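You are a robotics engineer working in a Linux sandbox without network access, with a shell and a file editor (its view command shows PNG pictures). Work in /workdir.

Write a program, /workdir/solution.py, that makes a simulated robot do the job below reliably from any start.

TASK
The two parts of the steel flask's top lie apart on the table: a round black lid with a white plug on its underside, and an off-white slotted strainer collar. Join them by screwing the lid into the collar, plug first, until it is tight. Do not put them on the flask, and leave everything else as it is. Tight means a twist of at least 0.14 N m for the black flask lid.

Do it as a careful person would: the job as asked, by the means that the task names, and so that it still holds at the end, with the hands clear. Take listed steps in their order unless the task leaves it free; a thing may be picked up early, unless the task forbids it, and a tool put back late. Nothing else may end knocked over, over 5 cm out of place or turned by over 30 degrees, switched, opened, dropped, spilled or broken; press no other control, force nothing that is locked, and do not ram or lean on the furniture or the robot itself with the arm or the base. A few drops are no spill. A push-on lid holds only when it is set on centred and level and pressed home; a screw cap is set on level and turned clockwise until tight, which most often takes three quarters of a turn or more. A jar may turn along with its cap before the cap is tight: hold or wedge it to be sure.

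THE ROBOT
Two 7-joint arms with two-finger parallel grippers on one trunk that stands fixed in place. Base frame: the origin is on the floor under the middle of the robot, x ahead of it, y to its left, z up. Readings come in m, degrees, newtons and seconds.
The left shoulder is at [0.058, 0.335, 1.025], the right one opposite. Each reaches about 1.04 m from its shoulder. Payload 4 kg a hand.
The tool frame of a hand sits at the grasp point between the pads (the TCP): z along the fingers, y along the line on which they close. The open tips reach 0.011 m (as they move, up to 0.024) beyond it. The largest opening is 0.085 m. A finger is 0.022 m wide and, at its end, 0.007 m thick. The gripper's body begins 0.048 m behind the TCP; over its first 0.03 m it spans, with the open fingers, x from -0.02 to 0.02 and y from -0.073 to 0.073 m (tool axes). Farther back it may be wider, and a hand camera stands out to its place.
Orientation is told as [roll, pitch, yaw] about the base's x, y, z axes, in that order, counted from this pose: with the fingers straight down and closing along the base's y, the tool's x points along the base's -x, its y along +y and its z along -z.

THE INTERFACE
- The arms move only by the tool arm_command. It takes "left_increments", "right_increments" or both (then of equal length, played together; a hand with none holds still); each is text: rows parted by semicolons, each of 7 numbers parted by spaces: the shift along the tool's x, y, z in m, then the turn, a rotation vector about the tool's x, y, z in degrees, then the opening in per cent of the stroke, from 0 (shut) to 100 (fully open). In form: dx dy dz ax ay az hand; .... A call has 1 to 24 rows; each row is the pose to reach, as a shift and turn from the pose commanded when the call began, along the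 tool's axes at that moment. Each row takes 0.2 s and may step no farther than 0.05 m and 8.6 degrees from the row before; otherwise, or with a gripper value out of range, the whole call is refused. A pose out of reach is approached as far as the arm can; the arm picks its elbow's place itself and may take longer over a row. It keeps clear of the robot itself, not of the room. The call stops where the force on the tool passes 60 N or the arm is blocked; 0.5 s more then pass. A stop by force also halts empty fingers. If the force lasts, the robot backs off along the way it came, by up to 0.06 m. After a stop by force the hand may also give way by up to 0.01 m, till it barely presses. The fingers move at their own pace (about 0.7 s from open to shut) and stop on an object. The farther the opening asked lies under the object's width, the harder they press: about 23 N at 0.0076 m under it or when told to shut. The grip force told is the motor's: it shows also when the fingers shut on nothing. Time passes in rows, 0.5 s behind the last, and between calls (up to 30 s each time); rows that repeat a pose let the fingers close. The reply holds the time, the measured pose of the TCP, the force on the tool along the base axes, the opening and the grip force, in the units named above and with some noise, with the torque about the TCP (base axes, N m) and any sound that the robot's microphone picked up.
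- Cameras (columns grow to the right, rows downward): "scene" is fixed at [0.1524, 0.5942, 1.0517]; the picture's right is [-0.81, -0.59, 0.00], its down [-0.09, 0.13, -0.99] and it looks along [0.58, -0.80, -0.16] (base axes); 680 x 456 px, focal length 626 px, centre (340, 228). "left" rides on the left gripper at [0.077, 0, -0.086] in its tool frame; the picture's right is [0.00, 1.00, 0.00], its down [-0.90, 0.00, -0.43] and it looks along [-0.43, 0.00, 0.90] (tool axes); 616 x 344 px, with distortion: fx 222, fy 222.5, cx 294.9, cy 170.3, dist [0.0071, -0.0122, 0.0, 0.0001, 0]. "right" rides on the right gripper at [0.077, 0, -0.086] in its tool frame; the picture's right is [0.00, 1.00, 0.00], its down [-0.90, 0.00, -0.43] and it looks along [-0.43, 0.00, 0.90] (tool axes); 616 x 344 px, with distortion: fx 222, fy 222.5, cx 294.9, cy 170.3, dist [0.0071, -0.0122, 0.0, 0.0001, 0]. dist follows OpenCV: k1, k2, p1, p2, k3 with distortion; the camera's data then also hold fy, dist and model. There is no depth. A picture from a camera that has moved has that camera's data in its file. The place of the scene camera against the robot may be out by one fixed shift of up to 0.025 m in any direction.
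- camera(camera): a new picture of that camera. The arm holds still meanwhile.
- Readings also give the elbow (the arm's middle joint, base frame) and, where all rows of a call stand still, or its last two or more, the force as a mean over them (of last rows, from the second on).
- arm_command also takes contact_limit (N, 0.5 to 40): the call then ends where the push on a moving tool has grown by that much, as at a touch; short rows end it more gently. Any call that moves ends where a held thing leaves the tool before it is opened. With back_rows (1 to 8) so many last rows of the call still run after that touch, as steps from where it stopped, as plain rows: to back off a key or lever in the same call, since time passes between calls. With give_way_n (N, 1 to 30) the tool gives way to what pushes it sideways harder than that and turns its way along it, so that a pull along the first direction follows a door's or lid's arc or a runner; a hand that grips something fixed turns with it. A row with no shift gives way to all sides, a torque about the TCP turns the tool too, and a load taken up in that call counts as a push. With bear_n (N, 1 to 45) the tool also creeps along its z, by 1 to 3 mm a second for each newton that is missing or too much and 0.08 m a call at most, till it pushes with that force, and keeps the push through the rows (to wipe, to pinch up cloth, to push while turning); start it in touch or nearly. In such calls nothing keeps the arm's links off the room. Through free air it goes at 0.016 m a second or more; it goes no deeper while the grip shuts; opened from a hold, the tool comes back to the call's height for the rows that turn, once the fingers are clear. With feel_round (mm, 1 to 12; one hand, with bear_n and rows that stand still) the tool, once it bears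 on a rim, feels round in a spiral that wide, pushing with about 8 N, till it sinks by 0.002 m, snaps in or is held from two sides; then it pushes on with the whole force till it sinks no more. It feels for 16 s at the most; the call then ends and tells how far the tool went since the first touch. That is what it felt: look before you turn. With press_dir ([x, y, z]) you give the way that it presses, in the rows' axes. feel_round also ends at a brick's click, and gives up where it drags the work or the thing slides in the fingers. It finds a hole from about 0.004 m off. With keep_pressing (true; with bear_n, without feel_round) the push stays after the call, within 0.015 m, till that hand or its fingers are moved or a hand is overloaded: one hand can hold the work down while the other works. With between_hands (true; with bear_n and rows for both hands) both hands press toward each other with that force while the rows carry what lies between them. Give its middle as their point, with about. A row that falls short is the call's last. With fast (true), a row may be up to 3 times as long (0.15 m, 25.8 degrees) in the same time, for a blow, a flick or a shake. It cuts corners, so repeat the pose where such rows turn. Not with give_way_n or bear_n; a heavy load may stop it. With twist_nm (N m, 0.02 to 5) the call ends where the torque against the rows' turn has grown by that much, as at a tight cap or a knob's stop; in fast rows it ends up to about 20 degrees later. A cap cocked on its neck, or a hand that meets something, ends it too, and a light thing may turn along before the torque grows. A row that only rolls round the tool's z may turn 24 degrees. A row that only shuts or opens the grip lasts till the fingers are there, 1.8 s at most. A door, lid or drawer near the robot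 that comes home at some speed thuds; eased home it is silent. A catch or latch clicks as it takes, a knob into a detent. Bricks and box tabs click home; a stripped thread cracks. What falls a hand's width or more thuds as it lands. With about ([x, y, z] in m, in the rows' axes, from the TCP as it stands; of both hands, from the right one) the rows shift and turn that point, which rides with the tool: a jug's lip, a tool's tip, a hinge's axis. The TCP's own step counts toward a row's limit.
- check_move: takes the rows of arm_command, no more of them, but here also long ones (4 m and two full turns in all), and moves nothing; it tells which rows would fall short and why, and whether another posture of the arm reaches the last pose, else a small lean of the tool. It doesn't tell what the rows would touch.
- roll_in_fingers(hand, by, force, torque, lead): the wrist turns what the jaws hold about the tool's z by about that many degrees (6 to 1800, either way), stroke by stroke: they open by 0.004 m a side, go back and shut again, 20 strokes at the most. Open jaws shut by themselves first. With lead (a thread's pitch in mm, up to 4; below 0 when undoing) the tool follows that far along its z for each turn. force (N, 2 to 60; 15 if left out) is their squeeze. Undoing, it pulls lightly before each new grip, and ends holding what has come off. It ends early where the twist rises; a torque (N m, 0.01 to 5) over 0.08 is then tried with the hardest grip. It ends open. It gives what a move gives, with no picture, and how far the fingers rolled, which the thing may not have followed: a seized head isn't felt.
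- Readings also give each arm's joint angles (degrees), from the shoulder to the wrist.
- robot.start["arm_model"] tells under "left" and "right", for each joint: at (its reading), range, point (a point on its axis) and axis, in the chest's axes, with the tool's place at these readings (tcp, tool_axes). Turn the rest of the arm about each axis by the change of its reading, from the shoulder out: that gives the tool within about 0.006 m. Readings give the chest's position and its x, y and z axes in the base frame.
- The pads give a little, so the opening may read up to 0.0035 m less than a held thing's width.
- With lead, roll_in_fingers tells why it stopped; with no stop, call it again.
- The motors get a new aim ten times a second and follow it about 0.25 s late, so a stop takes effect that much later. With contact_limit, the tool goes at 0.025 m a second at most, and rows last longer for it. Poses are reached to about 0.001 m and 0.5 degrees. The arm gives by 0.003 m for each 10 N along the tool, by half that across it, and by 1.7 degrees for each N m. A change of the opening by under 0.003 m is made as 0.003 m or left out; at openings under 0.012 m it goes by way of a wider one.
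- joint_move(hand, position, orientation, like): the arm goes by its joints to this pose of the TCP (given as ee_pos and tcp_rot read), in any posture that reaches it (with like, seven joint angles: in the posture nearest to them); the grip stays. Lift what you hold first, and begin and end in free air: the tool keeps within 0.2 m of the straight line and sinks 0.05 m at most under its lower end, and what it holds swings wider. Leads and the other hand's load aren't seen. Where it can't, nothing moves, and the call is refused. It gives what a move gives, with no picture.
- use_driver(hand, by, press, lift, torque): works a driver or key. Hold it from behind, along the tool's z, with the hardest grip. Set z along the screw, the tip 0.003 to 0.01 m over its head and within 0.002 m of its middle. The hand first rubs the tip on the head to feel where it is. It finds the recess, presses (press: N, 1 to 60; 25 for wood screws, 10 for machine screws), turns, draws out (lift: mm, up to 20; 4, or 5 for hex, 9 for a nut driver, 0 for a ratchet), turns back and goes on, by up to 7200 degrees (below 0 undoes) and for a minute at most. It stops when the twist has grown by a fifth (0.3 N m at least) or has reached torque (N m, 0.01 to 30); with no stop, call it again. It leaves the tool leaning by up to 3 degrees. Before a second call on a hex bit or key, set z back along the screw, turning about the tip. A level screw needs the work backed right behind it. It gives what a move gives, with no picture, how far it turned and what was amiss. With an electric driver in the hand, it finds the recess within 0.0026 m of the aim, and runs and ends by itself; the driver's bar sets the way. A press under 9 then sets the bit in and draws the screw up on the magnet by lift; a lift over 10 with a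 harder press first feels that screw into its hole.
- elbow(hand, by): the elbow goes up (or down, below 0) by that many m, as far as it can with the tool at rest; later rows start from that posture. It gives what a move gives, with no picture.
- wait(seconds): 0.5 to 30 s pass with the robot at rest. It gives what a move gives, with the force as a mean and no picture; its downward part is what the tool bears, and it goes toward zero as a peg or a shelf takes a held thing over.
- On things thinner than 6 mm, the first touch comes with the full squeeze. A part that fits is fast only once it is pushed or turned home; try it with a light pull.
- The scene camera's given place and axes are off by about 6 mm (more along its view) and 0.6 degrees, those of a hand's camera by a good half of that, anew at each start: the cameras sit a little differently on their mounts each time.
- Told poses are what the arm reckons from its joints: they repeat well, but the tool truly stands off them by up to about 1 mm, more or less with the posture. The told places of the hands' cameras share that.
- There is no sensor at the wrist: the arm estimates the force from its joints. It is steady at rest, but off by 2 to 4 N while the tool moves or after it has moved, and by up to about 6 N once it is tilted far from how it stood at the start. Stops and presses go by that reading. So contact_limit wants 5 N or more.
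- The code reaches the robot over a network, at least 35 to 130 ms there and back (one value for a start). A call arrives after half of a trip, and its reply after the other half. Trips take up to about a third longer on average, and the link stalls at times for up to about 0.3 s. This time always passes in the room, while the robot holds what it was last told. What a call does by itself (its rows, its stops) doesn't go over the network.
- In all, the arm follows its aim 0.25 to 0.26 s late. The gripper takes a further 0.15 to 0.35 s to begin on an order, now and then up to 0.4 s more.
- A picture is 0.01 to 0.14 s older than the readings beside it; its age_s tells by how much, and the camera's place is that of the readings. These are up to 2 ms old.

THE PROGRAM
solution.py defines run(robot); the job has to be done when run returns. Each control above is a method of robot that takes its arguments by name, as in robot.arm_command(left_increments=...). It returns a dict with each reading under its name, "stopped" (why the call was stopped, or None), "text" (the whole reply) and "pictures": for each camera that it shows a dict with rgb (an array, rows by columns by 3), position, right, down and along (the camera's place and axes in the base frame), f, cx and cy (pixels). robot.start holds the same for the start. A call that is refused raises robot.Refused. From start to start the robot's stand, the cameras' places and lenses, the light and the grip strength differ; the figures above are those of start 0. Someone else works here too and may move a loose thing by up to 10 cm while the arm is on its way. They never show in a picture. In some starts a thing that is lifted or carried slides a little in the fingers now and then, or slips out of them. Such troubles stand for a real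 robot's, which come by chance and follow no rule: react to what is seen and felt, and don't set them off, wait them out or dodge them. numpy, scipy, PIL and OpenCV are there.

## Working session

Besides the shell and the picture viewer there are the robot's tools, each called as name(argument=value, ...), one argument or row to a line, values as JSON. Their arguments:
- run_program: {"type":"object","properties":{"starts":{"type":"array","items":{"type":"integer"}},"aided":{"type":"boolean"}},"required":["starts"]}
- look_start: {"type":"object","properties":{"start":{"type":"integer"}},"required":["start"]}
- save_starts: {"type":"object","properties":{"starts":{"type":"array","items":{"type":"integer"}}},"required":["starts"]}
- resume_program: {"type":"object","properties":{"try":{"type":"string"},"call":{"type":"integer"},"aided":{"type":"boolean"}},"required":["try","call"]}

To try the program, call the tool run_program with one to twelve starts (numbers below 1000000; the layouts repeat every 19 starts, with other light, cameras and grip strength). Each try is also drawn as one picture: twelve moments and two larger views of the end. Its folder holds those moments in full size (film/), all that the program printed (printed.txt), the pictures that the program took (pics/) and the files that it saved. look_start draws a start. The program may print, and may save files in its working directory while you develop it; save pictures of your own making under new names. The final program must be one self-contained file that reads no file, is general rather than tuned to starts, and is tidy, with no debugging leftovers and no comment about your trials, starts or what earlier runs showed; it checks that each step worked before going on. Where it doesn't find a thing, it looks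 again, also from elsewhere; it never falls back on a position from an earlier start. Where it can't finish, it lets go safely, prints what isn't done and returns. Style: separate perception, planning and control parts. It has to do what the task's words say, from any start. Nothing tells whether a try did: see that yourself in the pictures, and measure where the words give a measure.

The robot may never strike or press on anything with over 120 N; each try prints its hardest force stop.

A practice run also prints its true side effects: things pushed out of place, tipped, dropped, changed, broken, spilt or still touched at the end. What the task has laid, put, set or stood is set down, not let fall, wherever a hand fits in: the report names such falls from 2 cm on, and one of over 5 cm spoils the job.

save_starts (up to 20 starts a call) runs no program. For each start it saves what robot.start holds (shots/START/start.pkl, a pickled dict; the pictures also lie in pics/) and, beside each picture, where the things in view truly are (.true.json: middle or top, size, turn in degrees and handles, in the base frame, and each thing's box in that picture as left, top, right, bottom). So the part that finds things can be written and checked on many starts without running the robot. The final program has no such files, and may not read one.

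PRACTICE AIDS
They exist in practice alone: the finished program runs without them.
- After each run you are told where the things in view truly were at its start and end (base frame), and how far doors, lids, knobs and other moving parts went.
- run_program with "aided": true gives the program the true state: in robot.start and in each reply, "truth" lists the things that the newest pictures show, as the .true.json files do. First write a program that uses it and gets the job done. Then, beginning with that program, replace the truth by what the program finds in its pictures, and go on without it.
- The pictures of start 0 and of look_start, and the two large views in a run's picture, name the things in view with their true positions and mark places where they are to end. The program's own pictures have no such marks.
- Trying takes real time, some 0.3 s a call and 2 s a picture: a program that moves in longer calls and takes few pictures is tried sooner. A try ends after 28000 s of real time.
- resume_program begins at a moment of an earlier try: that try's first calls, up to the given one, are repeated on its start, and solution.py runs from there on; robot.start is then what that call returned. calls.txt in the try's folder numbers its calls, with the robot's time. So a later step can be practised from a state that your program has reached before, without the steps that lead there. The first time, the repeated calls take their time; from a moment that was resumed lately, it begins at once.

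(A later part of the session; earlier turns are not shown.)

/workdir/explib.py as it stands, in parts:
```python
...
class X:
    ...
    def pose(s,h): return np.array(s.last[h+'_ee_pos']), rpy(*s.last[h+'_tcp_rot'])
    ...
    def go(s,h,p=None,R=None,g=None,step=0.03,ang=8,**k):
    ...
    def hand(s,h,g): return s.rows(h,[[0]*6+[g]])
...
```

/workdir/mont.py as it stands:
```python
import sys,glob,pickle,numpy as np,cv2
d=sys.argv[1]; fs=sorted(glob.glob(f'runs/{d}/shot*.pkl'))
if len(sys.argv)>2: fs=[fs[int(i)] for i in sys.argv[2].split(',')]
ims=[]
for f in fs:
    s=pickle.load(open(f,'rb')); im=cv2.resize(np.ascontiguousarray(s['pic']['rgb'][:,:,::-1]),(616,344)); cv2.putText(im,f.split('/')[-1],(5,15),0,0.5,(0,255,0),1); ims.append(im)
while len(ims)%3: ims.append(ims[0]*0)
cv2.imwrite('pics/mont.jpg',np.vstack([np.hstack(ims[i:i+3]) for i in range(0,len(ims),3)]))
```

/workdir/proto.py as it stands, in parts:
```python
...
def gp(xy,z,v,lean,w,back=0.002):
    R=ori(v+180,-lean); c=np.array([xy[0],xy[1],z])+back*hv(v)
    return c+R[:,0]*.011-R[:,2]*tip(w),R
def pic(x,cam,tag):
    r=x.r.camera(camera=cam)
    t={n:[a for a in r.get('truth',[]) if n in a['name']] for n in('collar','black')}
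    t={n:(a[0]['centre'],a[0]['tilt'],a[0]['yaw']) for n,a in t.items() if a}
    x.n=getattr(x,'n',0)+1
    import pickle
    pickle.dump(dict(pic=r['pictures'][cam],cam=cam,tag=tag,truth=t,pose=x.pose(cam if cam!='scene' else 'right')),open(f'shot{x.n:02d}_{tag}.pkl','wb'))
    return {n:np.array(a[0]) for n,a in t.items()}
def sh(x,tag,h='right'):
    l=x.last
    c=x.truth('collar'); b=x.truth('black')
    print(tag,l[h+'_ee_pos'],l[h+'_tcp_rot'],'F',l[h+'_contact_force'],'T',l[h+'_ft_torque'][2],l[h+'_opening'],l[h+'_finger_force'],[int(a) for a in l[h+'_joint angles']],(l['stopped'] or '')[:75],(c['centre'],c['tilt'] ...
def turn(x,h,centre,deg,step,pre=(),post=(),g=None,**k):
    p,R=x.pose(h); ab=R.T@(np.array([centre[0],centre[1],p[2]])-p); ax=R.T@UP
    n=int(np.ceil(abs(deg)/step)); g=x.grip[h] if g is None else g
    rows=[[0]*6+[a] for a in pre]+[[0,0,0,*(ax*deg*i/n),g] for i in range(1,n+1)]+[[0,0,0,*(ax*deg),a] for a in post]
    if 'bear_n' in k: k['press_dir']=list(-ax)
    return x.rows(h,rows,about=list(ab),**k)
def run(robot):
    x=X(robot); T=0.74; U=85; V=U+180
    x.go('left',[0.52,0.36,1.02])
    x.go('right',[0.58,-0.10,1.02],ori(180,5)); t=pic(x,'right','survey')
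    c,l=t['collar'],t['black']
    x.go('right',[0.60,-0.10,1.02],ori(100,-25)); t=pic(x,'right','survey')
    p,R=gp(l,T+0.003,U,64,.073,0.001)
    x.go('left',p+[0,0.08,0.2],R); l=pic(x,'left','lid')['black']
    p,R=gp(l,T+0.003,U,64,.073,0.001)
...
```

```bash
cd /workdir; head -44 runs/011_start7/printed.txt | cut -c1-270
```

```text
ltouch [0.6948, 0.1388, 0.7549] [-0.9, 64.1, 84.5] F [0.0, -1.1, 0.8] T -0.3 0.0852 0.1 [-22, 89, -49, 45, -12, 69, 112]  ([0.736, -0.002, 0.758], 180, [0.694, 0.128, 0.752], 'rel', 0.0)
lat [0.6943, 0.1389, 0.7557] [0.7, 63.7, 85.4] F [0.7, -1.5, -1.1] T -0.33 0.0852 0.0 [-21, 89, -48, 44, -11, 70, 111]  ([0.736, -0.002, 0.758], 180, [0.694, 0.128, 0.752], 'rel', 0.0)
lgrip [0.6946, 0.1396, 0.7567] [0.4, 63.8, 85.4] F [0.8, -0.7, -1.6] T -0.43 0.0724 22.2 [-21, 89, -48, 45, -12, 69, 111]  ([0.736, -0.002, 0.758], 180, [0.693, 0.127, 0.753], 'rel', 0.0)
overlid [0.6928, 0.1201, 0.8306] [-0.3, 45.1, -95.0] F [-1.4, 2.3, -2.6] T -0.35 0.0852 0.0 [8, 69, -35, 52, -13, 43, 77]  ([0.736, -0.002, 0.758], 180, [0.693, 0.127, 0.753], 'rel', 0.0)
overcollar [0.7336, -0.0092, 0.8318] [0.2, 45.1, -104.8] F [-0.5, 2.3, -3.1] T -0.23 0.0852 0.2 [-5, 66, -36, 62, -14, 37, 79]  ([0.736, -0.002, 0.758], 180, [0.693, 0.127, 0.753], 'rel', 0.0)
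grip [0.7342, -0.0095, 0.7843] [-0.1, 44.7, -105.1] F [0.7, 0.7, -1.9] T -0.01 0.0636 22.8 [-5, 71, -36, 62, -13, 35, 81]  ([0.737, -0.002, 0.759], 180, [0.693, 0.127, 0.753], 'rel', 0.0)
over [0.6939, 0.1198, 0.8169] [0.2, 45.3, -84.8] F [0.0, 0.9, -2.6] T -0.12 0.0632 21.9 [9, 76, -37, 38, -9, 57, 83]  ([0.694, 0.127, 0.791], 178, [0.693, 0.127, 0.753], 'rel', 337.0)
set [0.6933, 0.1192, 0.7992] [-0.3, 45.3, -85.2] F [-1.1, 1.2, -2.6] T -0.02 0.0632 21.7 [9, 78, -37, 38, -9, 57, 84] stopped in row 13 (right hand): the force on the tool changed by as much as ([0.693, 0.127, 0.774], 179, [0.693, 0.127, 0.753], 'rel', 337.0)
first [0.6909, 0.1213, 0.7986] [-0.4, 45.6, -107.3] F [-1.7, 2.0, 8.1] T -0.2 0.0632 22.1 [7, 68, -34, 66, -15, 23, 71]  ([0.694, 0.128, 0.773], 180, [0.694, 0.128, 0.753], 'rel', 359.0)
stroke [0.6898, 0.118, 0.792] [0.2, 44.4, -107.0] F [-0.5, 1.2, -1.3] T -0.18 0.0632 22.7 [8, 68, -33, 66, -13, 23, 69]  ([0.693, 0.127, 0.773], 180, [0.693, 0.127, 0.753], 'rel', 23.0)
    left dT -0.17 [1.5, -1.1, -2.3] [0.6951, 0.1389, 0.7573]
stroke [0.6902, 0.1195, 0.7992] [-0.1, 45.1, -107.1] F [-1.3, 1.0, -1.9] T -0.26 0.062 23.0 [7, 68, -35, 66, -11, 23, 68]  ([0.693, 0.127, 0.772], 180, [0.693, 0.127, 0.753], 'rel', 96.0)
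    left dT -0.24 [1.9, -1.2, -1.2] [0.6951, 0.1389, 0.7573]
stroke [0.6904, 0.1193, 0.7975] [0.1, 44.9, -106.7] F [-2.3, 1.9, -1.6] T -0.36 0.0624 22.6 [6, 68, -37, 66, -8, 23, 66]  ([0.694, 0.127, 0.771], 180, [0.694, 0.127, 0.753], 'rel', 169.0)
    left dT -0.04 [1.9, -1.9, -1.5] [0.6954, 0.1389, 0.7571]
stroke [0.6903, 0.1196, 0.7968] [-0.1, 45.0, -107.1] F [-2.6, 3.0, -2.5] T -0.26 0.0632 21.9 [6, 69, -38, 66, -5, 23, 64]  ([0.693, 0.127, 0.77], 180, [0.693, 0.127, 0.753], 'rel', 242.0)
    left dT -0.02 [2.3, -1.2, -1.5] [0.6952, 0.1386, 0.7568]
fine [0.6929, 0.1192, 0.7965] [0.3, 44.8, -86.8] F [1.8, 1.8, -4.0] T 0.12 0.0636 22.1 [7, 78, -45, 42, 0, 52, 78]  ([0.693, 0.127, 0.77], 180, [0.693, 0.127, 0.753], 'rel', 294.0)
    left dT -0.02 [-0.6, -1.0, -1.0] [0.3, 63.7, 85.3] None
fine [0.6925, 0.1197, 0.7963] [0.3, 44.8, -91.0] F [0.8, 1.2, -3.0] T -0.09 0.0636 23.0 [6, 76, -44, 48, 0, 45, 75]  ([0.693, 0.127, 0.77], 180, [0.693, 0.127, 0.753], 'rel', 298.0)
    left dT 0.11 [-1.1, -1.1, -1.3] [0.3, 63.8, 85.3] None
fine [0.6918, 0.12, 0.796] [0.3, 44.9, -95.0] F [1.2, 2.2, -2.6] T -0.09 0.0636 22.7 [5, 74, -43, 53, 0, 39, 72]  ([0.693, 0.127, 0.77], 180, [0.693, 0.127, 0.753], 'rel', 302.0)
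    left dT -0.07 [0.5, 0.2, -1.2] [0.4, 63.7, 85.4] None
fine [0.6915, 0.1197, 0.7961] [0.2, 44.9, -98.9] F [-0.4, 2.6, -1.1] T -0.05 0.0636 22.7 [5, 73, -42, 58, -1, 34, 69]  ([0.693, 0.127, 0.77], 180, [0.693, 0.127, 0.753], 'rel', 306.0)
    left dT 0.01 [1.5, -0.7, -1.3] [0.4, 63.7, 85.5] None
fine [0.6906, 0.1199, 0.7959] [0.2, 44.9, -103.1] F [-0.3, 1.1, -2.0] T -0.1 0.0636 22.9 [5, 71, -40, 62, -2, 28, 65]  ([0.693, 0.127, 0.77], 180, [0.693, 0.127, 0.753], 'rel', 310.0)
    left dT 0.05 [0.7, -0.8, -1.2] [0.5, 63.7, 85.4] None
fine [0.6899, 0.12, 0.7961] [0.1, 45.0, -106.9] F [-0.7, 2.8, -2.3] T -0.16 0.0636 22.8 [6, 69, -39, 66, -3, 23, 62]  ([0.693, 0.127, 0.77], 180, [0.693, 0.127, 0.753], 'rel', 313.0)
    left dT -0.09 [0.9, -1.1, -1.7] [0.5, 63.7, 85.4] None
fine [0.6936, 0.1202, 0.7959] [0.0, 44.7, -87.0] F [-0.2, -0.1, -1.9] T 0.09 0.0636 23.1 [7, 78, -45, 41, 0, 53, 78]  ([0.694, 0.128, 0.769], 180, [0.694, 0.128, 0.753], 'rel', 318.0)
    left dT -0.05 [1.9, 0.9, -2.1] [0.4, 63.7, 85.4] None
fine [0.6928, 0.1195, 0.7959] [-0.1, 44.7, -90.8] F [-1.7, 0.6, -1.6] T -0.13 0.0636 22.8 [6, 77, -44, 47, 0, 46, 75]  ([0.693, 0.127, 0.769], 180, [0.693, 0.127, 0.753], 'rel', 320.0)
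    left dT -0.06 [2.5, -0.1, -1.6] [0.6, 63.8, 85.4] None
fine [0.6918, 0.1198, 0.7961] [-0.1, 44.7, -95.0] F [-1.2, -0.3, -0.3] T 0.13 0.0636 22.3 [5, 74, -43, 53, 0, 40, 72]  ([0.693, 0.127, 0.769], 180, [0.693, 0.127, 0.753], 'rel', 325.0)
    left dT -0.15 [2.6, -0.7, -1.2] [0.5, 63.8, 85.2] None
fine [0.6919, 0.1203, 0.7958] [-0.2, 44.8, -99.0] F [-2.8, 1.1, -1.2] T 0.03 0.0636 22.5 [5, 73, -42, 57, -1, 34, 69]  ([0.694, 0.128, 0.769], 180, [0.694, 0.128, 0.753], 'rel', 328.0)
    left dT -0.19 [3.8, -0.2, -1.1] [0.7, 63.7, 85.4] None
fine [0.6914, 0.1206, 0.7959] [-0.2, 44.7, -103.0] F [-2.7, -0.4, -0.8] T 0.08 0.0636 22.7 [5, 71, -41, 61, -1, 29, 65]  ([0.694, 0.128, 0.769], 180, [0.694, 0.128, 0.753], 'rel', 332.0)
    left dT -0.17 [3.1, 0.7, -1.4] [0.7, 63.8, 85.4] None
fine [0.6904, 0.1204, 0.7958] [-0.2, 44.8, -106.8] F [-3.1, 1.4, 0.4] T -0.07 0.0636 22.6 [6, 69, -39, 65, -2, 24, 62]  ([0.693, 0.128, 0.769], 180, [0.693, 0.128, 0.753], 'rel', 336.0)
    left dT -0.16 [2.9, 0.0, -1.0] [0.7, 63.7, 85.3] None
fine [0.6919, 0.119, 0.7959] [-0.3, 45.1, -85.6] F [-0.2, 0.5, -1.0] T 0.88 0.0632 23.0 [7, 79, -46, 39, 1, 55, 79]  ([0.692, 0.128, 0.769], 180, [0.692, 0.128, 0.753], 'rel', 337.0)
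    left dT -0.98 [1.4, -0.3, -1.2] [0.5, 63.7, 83.9] None
fine [0.692, 0.1174, 0.7963] [-0.4, 45.0, -89.9] F [-0.5, 0.6, -0.5] T 0.54 0.0628 21.7 [6, 77, -45, 46, 0, 48, 76]  ([0.692, 0.127, 0.769], 179, [0.693, 0.127, 0.753], 'rel', 336.0)
```

```bash
cd /workdir
sed -n 20,32p runs/011_start7/calls.txt
python3 - <<'E'
s=open('proto.py').read()
s=s[:s.index('def run(robot):')]
open('protolib.py','w').write(s)
E
cat > exp7.py <<'E'
def run(robot):
    x=X(robot); T=0.74; U=85; V=U+180; x.grip={'left':0,'right':0}
    t=pic(x,'right','over'); l=t['black']; p0,R=x.pose('right'); p0=p0+np.r_[(l-t['collar'])[:2],0]
    for off in ([0.007,0],[0,0.007],[0,-0.007],[0.005,0],[0,0.005],[0,-0.005],[0.004,0],[0,0.004],[0.003,0],[0,0.003],[0,0]):
        p=p0+[*off,0]
        x.go('right',p,R); x.go('right',p,R); sh(x,f'over {off}')
        x.go('right',p-[0,0,0.025],R,step=0.002,contact_limit=6); sh(x,'   set')
        if x.pose('right')[0][2]<0.8005: break
        x.go('right',x.pose('right')[0]+[0,0,0.014],R)
    z0=x.pose('right')[0][2]
    x.go('right',x.pose('right')[0]-[0,0,0.001],R); sh(x,'push')
    turn(x,'right',l,-22,4); sh(x,'first')
    done=22
    for k in range(17):
        x.hand('right',88)
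        base=x.last['left_ft_torque'][2]
        p,R=gp(l,T+0.0385-0.004*min(done,360)/360,V+12,45,.064)
        x.go('right',p,R,ang=8); x.hand('right',0)
        turn(x,'right',l,-24,3,twist_nm=0.4); done+=24
        print('    left dT',round(x.last['left_ft_torque'][2]-base,2),end=' '); sh(x,'stroke')
        if x.last['stopped']:
            for j in range(3):
                turn(x,'right',l,-1,1); print('    left dT',round(x.last['left_ft_torque'][2]-base,2),end=' '); sh(x,'probe')
            if done>360: break
    print(x.last.keys())
    print(robot.check_move(right_increments='0 0 -0.05 0 0 0 100; 0 0.5 0.5 0 0 0 100'))
E
cat explib.py protolib.py exp7.py > solution.py
```

```text
20 24.9 s arm_command
21 25.0 s camera
22 26.0 s arm_command
23 26.1 s camera
24 27.6 s arm_command
25 27.7 s camera
26 29.6 s arm_command
27 29.8 s camera
28 31.0 s arm_command
29 33.5 s arm_command
30 33.6 s camera
31 36.8 s arm_command
32 36.9 s camera
```

resume_program(
  try="011_start7",
  call=30,
  aided=true,
)

```text
start 7: the program ran to its end; ended at 170 s after 90 calls; force stops 0; side effects: flask collar is still touched; flask lid is still touched; picture: runs/012_start7/film.png
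truly, at the start (base frame, m): white strainer collar middle [0.736, -0.002, 0.758], turned -90.0 degrees; wipe pack lid middle [0.685, -0.205, 0.79], turned to -0.0 degrees (shut 0.0, open 150.0); wet wipe pack middle [0.685, -0.206, 0.766], turned -158.0 degrees; crumpled wipe middle [0.641, -0.002, 0.748], its own corners [[0.618, 0.064, 0.745], [0.59, -0.021, 0.75], [0.663, -0.08, 0.749], [0.656, 0.081, 0.743]], 51% lying open; black flask lid middle [0.694, 0.128, 0.752], turned -90.0 degrees; used toothpick middle [0.698, 0.052, 0.741], turned -114.0 degrees; steel flask middle [0.871, -0.03, 0.846], turned 150.0 degrees; folded wipe middle [0.796, 0.134, 0.74], its own corners [[0.861, 0.198, 0.74], [0.828, 0.036, 0.74], [0.77, 0.058, 0.74], [0.855, 0.193, 0.741]], 63% lying open
truly, at the end (base frame, m): white strainer collar middle [0.692, 0.129, 0.769], turned -90.0 degrees; black flask lid middle [0.692, 0.129, 0.753], turned -92.0 degrees; used toothpick middle [0.698, 0.052, 0.741], turned -114.0 degrees; folded wipe middle [0.796, 0.135, 0.74], its own corners [[0.862, 0.198, 0.74], [0.827, 0.036, 0.74], [0.769, 0.059, 0.74], [0.856, 0.193, 0.741]], 63% lying open; crumpled wipe middle [0.641, -0.002, 0.748], its own corners [[0.618, 0.064, 0.745], [0.59, -0.021, 0.75], [0.663, -0.08, 0.749], [0.656, 0.081, 0.743]], 51% lying open; steel flask middle [0.871, -0.03, 0.846], turned 150.0 degrees; water bottle middle [0.919, 0.045, 0.829], turned -90.0 degrees; flat remote channel up key middle [0.981, 0.251, 0.754], slid to -0.0 (shut 0.0, open 0.001); flat remote channel down key middle [0.979, 0.263, 0.754], slid to -0.0 (shut 0.0, open 0.001); flat remote control middle [1.001, 0.209, 0.747], turned -82.0 degrees; flat remote mute key middle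 [0.995, 0.253, 0.754], slid to -0.0 (shut 0.0, open 0.001); wipe pack lid middle [0.685, -0.205, 0.79], turned to -0.0 degrees (shut 0.0, open 150.0); flat remote back key middle [0.994, 0.265, 0.754], slid to -0.0 (shut 0.0, open 0.001); wet wipe pack middle [0.685, -0.206, 0.766], turned -158.0 degrees; battery cover middle [1.013, 0.213, 0.773], turned -75.0 degrees; rounded remote control middle [1.025, 0.168, 0.765], turned -75.0 degrees
truly, parts that move: wipe pack lid turns from 0 (shut) to 150 (open) degrees: -0 at the start, -0 to -0 on the way, -0 at the end; flat remote brighter key slides from 0 (shut) to 1 (open) mm: -0 at the start, -0 to -0 on the way, -0 at the end; flat remote number nine key slides from 0 (shut) to 1 (open) mm: -0 at the start, -0 to -0 on the way, -0 at the end; flat remote channel up key slides from 0 (shut) to 1 (open) mm: -0 at the start, -0 to -0 on the way, -0 at the end; flat remote channel down key slides from 0 (shut) to 1 (open) mm: -0 at the start, -0 to -0 on the way, -0 at the end; flat remote mute key slides from 0 (shut) to 1 (open) mm: -0 at the start, -0 to -0 on the way, -0 at the end; flat remote back key slides from 0 (shut) to 1 (open) mm: -0 at the start, -0 to -0 on the way, -0 at the end
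tre': [0.796, 0.135, 0.74], 'corners': [[0.862, 0.198, 0.74], [0.784, 0.23, 0.74], [0.717, 0.074, 0.74], [0.827, 0.036, 0.74]], 'top_z': 0.741, 'own_corners': [[0.862, 0.198, 0.74], [0.827, 0.036, 0.74], [0.769, 0.059, 0.74], [0.856, 0.193, 0.741]], 'lies_open': 0.63}, {'name': 'crumpled wipe', 'centre': [0.641, -0.002, 0.748], 'corners': [[0.668, 0.059, 0.749], [0.641, 0.098, 0.748], [0.59, -0.021, 0.75], [0.649, -0.099, 0.74]], 'top_z': 0.763, 'own_corners': [[0.618, 0.064, 0.745], [0.59, -0.021, 0.75], [0.663, -0.08, 0.749], [0.656, 0.081, 0.743]], 'lies_open': 0.51}, {'name': 'steel flask', 'centre': [0.871, -0.03, 0.846], 'size': [0.064, 0.064, 0.213], 'yaw': 150.0, 'tilt': 0, 'foot_top_z': [0.74, 0.953]}, {'name': 'water bottle', 'centre': [0.919, 0.045, 0.829], 'size': [0.069, 0.067, 0.179], 'yaw': -90.0, 'tilt': 0, 'foot_top_z': [0.74, 0.919]}, {'name': 'flat remote brighter key', 'centre': [0.991, 0.177, 0.754], 'handles': [[0.991, 0.177, 0.755]], 'moves': 'slides', 'axis': [0.0, 0.0, -1.0], 'now': -0.0, 'shut_open': [0.0, 0.001]}, {'name': 'flat remote channel up key', 'centre': [0.981, 0.251, 0.754], 'handles': [[0.981, 0.251, 0.755]], 'moves': 'slides', 'axis': [0.0, 0.0, -1.0], 'now': -0.0, 'shut_open': [0.0, 0.001]}, {'name': 'flat remote channel down key', 'centre': [0.979, 0.263, 0.754], 'handles': [[0.979, 0.263, 0.755]], 'moves': 'slides', 'axis': [0.0, 0.0, -1.0], 'now': -0.0, 'shut_open': [0.0, 0.001]}, {'name': 'flat remote control', 'centre': [1.001, 0.209, 0.747], 'size': [0.188, 0.049, 0.014], 'yaw': -82.0, 'tilt': 0, 'foot_top_z': [0.74, 0.754]}, {'name': 'flat remote mute key', 'centre': [0.995, 0.253, 0.754], 'handles': [[0.995, 0.253, 0.755]], 'moves': 'slides', 'axis': [0.0, 0.0, -1.0], 'now': -0.0, 'shut_open': [0.0, 0.001]}, {'name': 'wipe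 pack lid', 'centre': [0.685, -0.205, 0.79], 'handles': [[0.673, -0.175, 0.79]], 'moves': 'turns', 'axis': [0.93, 0.37, 0.0], 'pivot': [0.695, -0.232, 0.789], 'now': -0.0, 'shut_open': [0.0, 150.0]}, {'name': 'flat remote back key', 'centre': [0.994, 0.265, 0.754], 'handles': [[0.994, 0.265, 0.755]], 'moves': 'slides', 'axis': [0.0, 0.0, -1.0], 'now': -0.0, 'shut_open': [0.0, 0.001]}, {'name': 'wet wipe pack', 'centre': [0.685, -0.206, 0.766], 'size': [0.216, 0.118, 0.051], 'yaw': -158.0, 'tilt': 0, 'foot_top_z': [0.74, 0.791]}, {'name': 'battery cover', 'centre': [1.013, 0.213, 0.773], 'size': [0.048, 0.024, 0.002], 'yaw': -75.0, 'tilt': 180, 'foot_top_z': [0.772, 0.774]}], 'pictures': {}}
```

```bash
cd /workdir; head -38 runs/012_start7/printed.txt | sed -E 's/\[-?[0-9]+, -?[0-9]+, -?[0-9]+, -?[0-9]+, -?[0-9]+, -?[0-9]+, -?[0-9]+\]//; s/\(right hand\)://' | cut -c1-250
```

```text
over [0.007, 0] [0.7, 0.1198, 0.8168] [0.1, 45.4, -84.9] F [0.5, 0.9, -3.7] T -0.08 0.0632 22.7   ([0.7, 0.127, 0.791], 178, [0.693, 0.127, 0.753], 'rel', 337.0)
   set [0.7, 0.1192, 0.8099] [0.0, 45.3, -85.0] F [0.5, 2.3, -2.4] T -0.01 0.0632 22.5  stopped in row 7  the force on the tool changed by as much as  ([0.7, 0.127, 0.784], 179, [0.693, 0.127, 0.753], 'rel', 337.0)
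over [0, 0.007] [0.6929, 0.1263, 0.8154] [0.0, 45.4, -84.9] F [0.3, 1.4, -3.1] T -0.12 0.0632 22.6   ([0.693, 0.134, 0.79], 178, [0.693, 0.127, 0.753], 'rel', 337.0)
   set [0.6926, 0.1276, 0.8094] [0.0, 45.4, -84.9] F [0.3, 2.4, -2.9] T -0.09 0.0632 22.5  stopped in row 8  the force on the tool changed by as much as  ([0.693, 0.135, 0.784], 179, [0.693, 0.127, 0.753], 'rel', 337.0)
over [0, -0.007] [0.6935, 0.1123, 0.8171] [-0.1, 45.3, -85.0] F [-0.2, 0.5, -2.9] T -0.19 0.0632 22.4   ([0.693, 0.12, 0.791], 179, [0.693, 0.127, 0.753], 'rel', 337.0)
   set [0.6936, 0.1115, 0.8094] [-0.2, 45.3, -85.0] F [-0.1, 1.2, -1.2] T -0.03 0.0632 22.7  stopped in row 7  the force on the tool changed by as much as  ([0.694, 0.119, 0.784], 179, [0.693, 0.127, 0.753], 'rel', 337.0)
over [0.005, 0] [0.6981, 0.1197, 0.8165] [-0.2, 45.3, -85.0] F [0.2, 1.1, -2.6] T 0.0 0.0632 22.5   ([0.698, 0.127, 0.791], 179, [0.693, 0.127, 0.753], 'rel', 337.0)
   set [0.6986, 0.1194, 0.8092] [-0.3, 45.3, -85.0] F [-0.9, 1.2, -1.0] T -0.16 0.0632 22.3  stopped in row 8  the force on the tool changed by as much as  ([0.698, 0.127, 0.784], 180, [0.693, 0.127, 0.753], 'rel', 337.0)
over [0, 0.005] [0.6931, 0.1245, 0.8167] [-0.2, 45.3, -85.5] F [0.1, 1.6, -2.7] T -0.06 0.0632 22.8   ([0.693, 0.132, 0.791], 179, [0.693, 0.127, 0.753], 'rel', 337.0)
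   set [0.6928, 0.1233, 0.8] [-0.3, 45.2, -85.0] F [-0.2, 0.4, -1.5] T -0.3 0.0632 22.3  stopped in row 12  the force on the tool changed by as much as ([0.693, 0.13, 0.774], 177, [0.693, 0.128, 0.753], 'rel', 337.0)
push [0.6923, 0.1237, 0.7998] [0.5, 45.4, -84.4] F [0.0, -0.7, -1.0] T -0.39 0.0632 22.3   ([0.693, 0.13, 0.774], 177, [0.693, 0.129, 0.753], 'rel', 337.0)
first [0.6904, 0.1239, 0.7999] [0.0, 45.6, -106.6] F [-1.2, 0.9, 0.6] T -0.2 0.0632 21.8   ([0.693, 0.13, 0.774], 177, [0.693, 0.129, 0.753], 'rel', 359.0)
    left dT 0.17 stroke [0.6905, 0.1205, 0.7978] [0.0, 45.0, -107.4] F [-2.1, 2.0, -2.4] T -0.03 0.0628 22.8   ([0.694, 0.128, 0.773], 180, [0.694, 0.128, 0.753], 'rel', 22.0)
    left dT -0.02 stroke [0.6904, 0.1201, 0.7993] [-0.4, 44.9, -106.9] F [-3.0, 1.2, -2.1] T -0.22 0.0628 22.6   ([0.694, 0.128, 0.773], 180, [0.694, 0.128, 0.753], 'rel', 46.0)
    left dT 0.09 stroke [0.6897, 0.1199, 0.7989] [0.1, 45.0, -106.7] F [-0.9, 0.7, -2.1] T -0.21 0.062 22.7   ([0.693, 0.128, 0.772], 180, [0.693, 0.128, 0.753], 'rel', 69.0)
    left dT 0.12 stroke [0.6909, 0.1198, 0.7982] [0.1, 45.1, -107.2] F [-2.8, 0.7, -0.8] T -0.08 0.062 23.0   ([0.694, 0.128, 0.772], 180, [0.694, 0.128, 0.753], 'rel', 93.0)
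    left dT -0.13 stroke [0.6902, 0.1203, 0.7981] [-0.3, 45.0, -107.1] F [-2.3, 1.2, -2.4] T -0.2 0.0624 22.7   ([0.694, 0.128, 0.772], 180, [0.694, 0.128, 0.753], 'rel', 118.0)
    left dT -0.04 stroke [0.6901, 0.1202, 0.7974] [0.1, 45.2, -107.0] F [-0.7, 2.4, -2.7] T -0.11 0.0628 22.8   ([0.693, 0.128, 0.771], 180, [0.693, 0.128, 0.753], 'rel', 142.0)
    left dT 0.14 stroke [0.6903, 0.1199, 0.7981] [-0.1, 44.9, -107.1] F [-1.5, 0.8, -2.1] T -0.08 0.0632 22.7   ([0.694, 0.128, 0.771], 180, [0.694, 0.128, 0.753], 'rel', 166.0)
    left dT 0.0 stroke [0.69, 0.1201, 0.7976] [-0.1, 45.0, -107.0] F [-0.5, 1.6, -2.4] T -0.16 0.0632 22.3   ([0.693, 0.128, 0.771], 180, [0.693, 0.128, 0.753], 'rel', 190.0)
    left dT 0.07 stroke [0.6898, 0.1197, 0.7975] [0.0, 45.0, -107.2] F [0.0, 1.0, 0.9] T -0.03 0.0632 22.7   ([0.693, 0.129, 0.771], 180, [0.693, 0.129, 0.753], 'rel', 214.0)
    left dT -0.07 stroke [0.6906, 0.1202, 0.7974] [-0.1, 44.8, -106.8] F [-1.9, 1.1, -2.9] T -0.09 0.0636 23.1   ([0.694, 0.128, 0.77], 180, [0.694, 0.128, 0.753], 'rel', 238.0)
    left dT -0.08 stroke [0.69, 0.1204, 0.7968] [0.1, 45.1, -106.9] F [-0.8, 1.5, -2.1] T -0.21 0.0636 22.7   ([0.693, 0.128, 0.77], 180, [0.693, 0.128, 0.753], 'rel', 261.0)
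    left dT 0.09 stroke [0.6904, 0.1199, 0.7964] [-0.5, 45.0, -107.4] F [-2.8, 1.2, -1.5] T -0.21 0.0636 22.5   ([0.694, 0.128, 0.77], 180, [0.694, 0.128, 0.753], 'rel', 285.0)
    left dT -0.01 stroke [0.6904, 0.1203, 0.7955] [0.3, 44.9, -106.6] F [-2.0, 1.5, -2.4] T -0.11 0.0636 22.6   ([0.694, 0.129, 0.77], 180, [0.694, 0.129, 0.753], 'rel', 310.0)
    left dT 0.11 stroke [0.6904, 0.12, 0.7959] [-0.1, 44.9, -107.1] F [-3.1, 1.4, -1.8] T -0.21 0.0632 22.6   ([0.694, 0.128, 0.769], 180, [0.694, 0.128, 0.753], 'rel', 333.0)
    left dT -0.23 stroke [0.69, 0.1202, 0.7961] [0.0, 45.0, -106.5] F [-0.9, 3.0, -2.7] T 0.14 0.0632 22.4   ([0.693, 0.128, 0.769], 180, [0.693, 0.128, 0.753], 'rel', 356.0)
    left dT 0.01 stroke [0.6924, 0.1195, 0.7958] [-0.1, 44.6, -86.5] F [1.9, 0.7, -1.0] T -0.28 0.062 21.7  stopped in row 3  the torque grew by the amount asked; the com ([0.692, 0.129, 0.769], 180, [0.692, 0.129, 0.753], 'rel', 356.0)
    left dT -0.25 probe [0.6919, 0.1198, 0.7959] [-0.2, 44.7, -87.2] F [1.5, 1.0, -2.5] T 0.22 0.062 21.2   ([0.692, 0.129, 0.769], 180, [0.692, 0.129, 0.753], 'rel', 356.0)
    left dT -0.29 probe [0.6922, 0.1199, 0.7959] [-0.2, 44.6, -87.9] F [-0.2, 0.4, -2.3] T 0.05 0.062 21.1   ([0.692, 0.129, 0.769], 180, [0.692, 0.129, 0.753], 'rel', 357.0)
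    left dT -0.35 probe [0.692, 0.1199, 0.7959] [-0.1, 44.7, -88.8] F [-2.0, 0.2, -3.4] T 0.03 0.062 21.5   ([0.692, 0.129, 0.769], 180, [0.692, 0.129, 0.753], 'rel', 358.0)
dict_keys(['stopped', 'text', 't', 'left_ee_pos', 'left_tcp_rot', 'left_contact_force', 'left_ft_torque', 'left_opening', 'left_finger_force', 'left_joint angles', 'left_elbow', 'right_ee_pos', 'right_tcp_rot', 'right_contact_force', 'right_ft_torque
{'stopped': None, 'text': 'right hand would fall short: row 2 (row 2: joint 4 at its end (1 is at the shoulder); short by 0.653 m and 0.0 degrees; no clear posture reaches the last pose from here)', 'right hand would fall short': 'row 2 (row 2: joint
```

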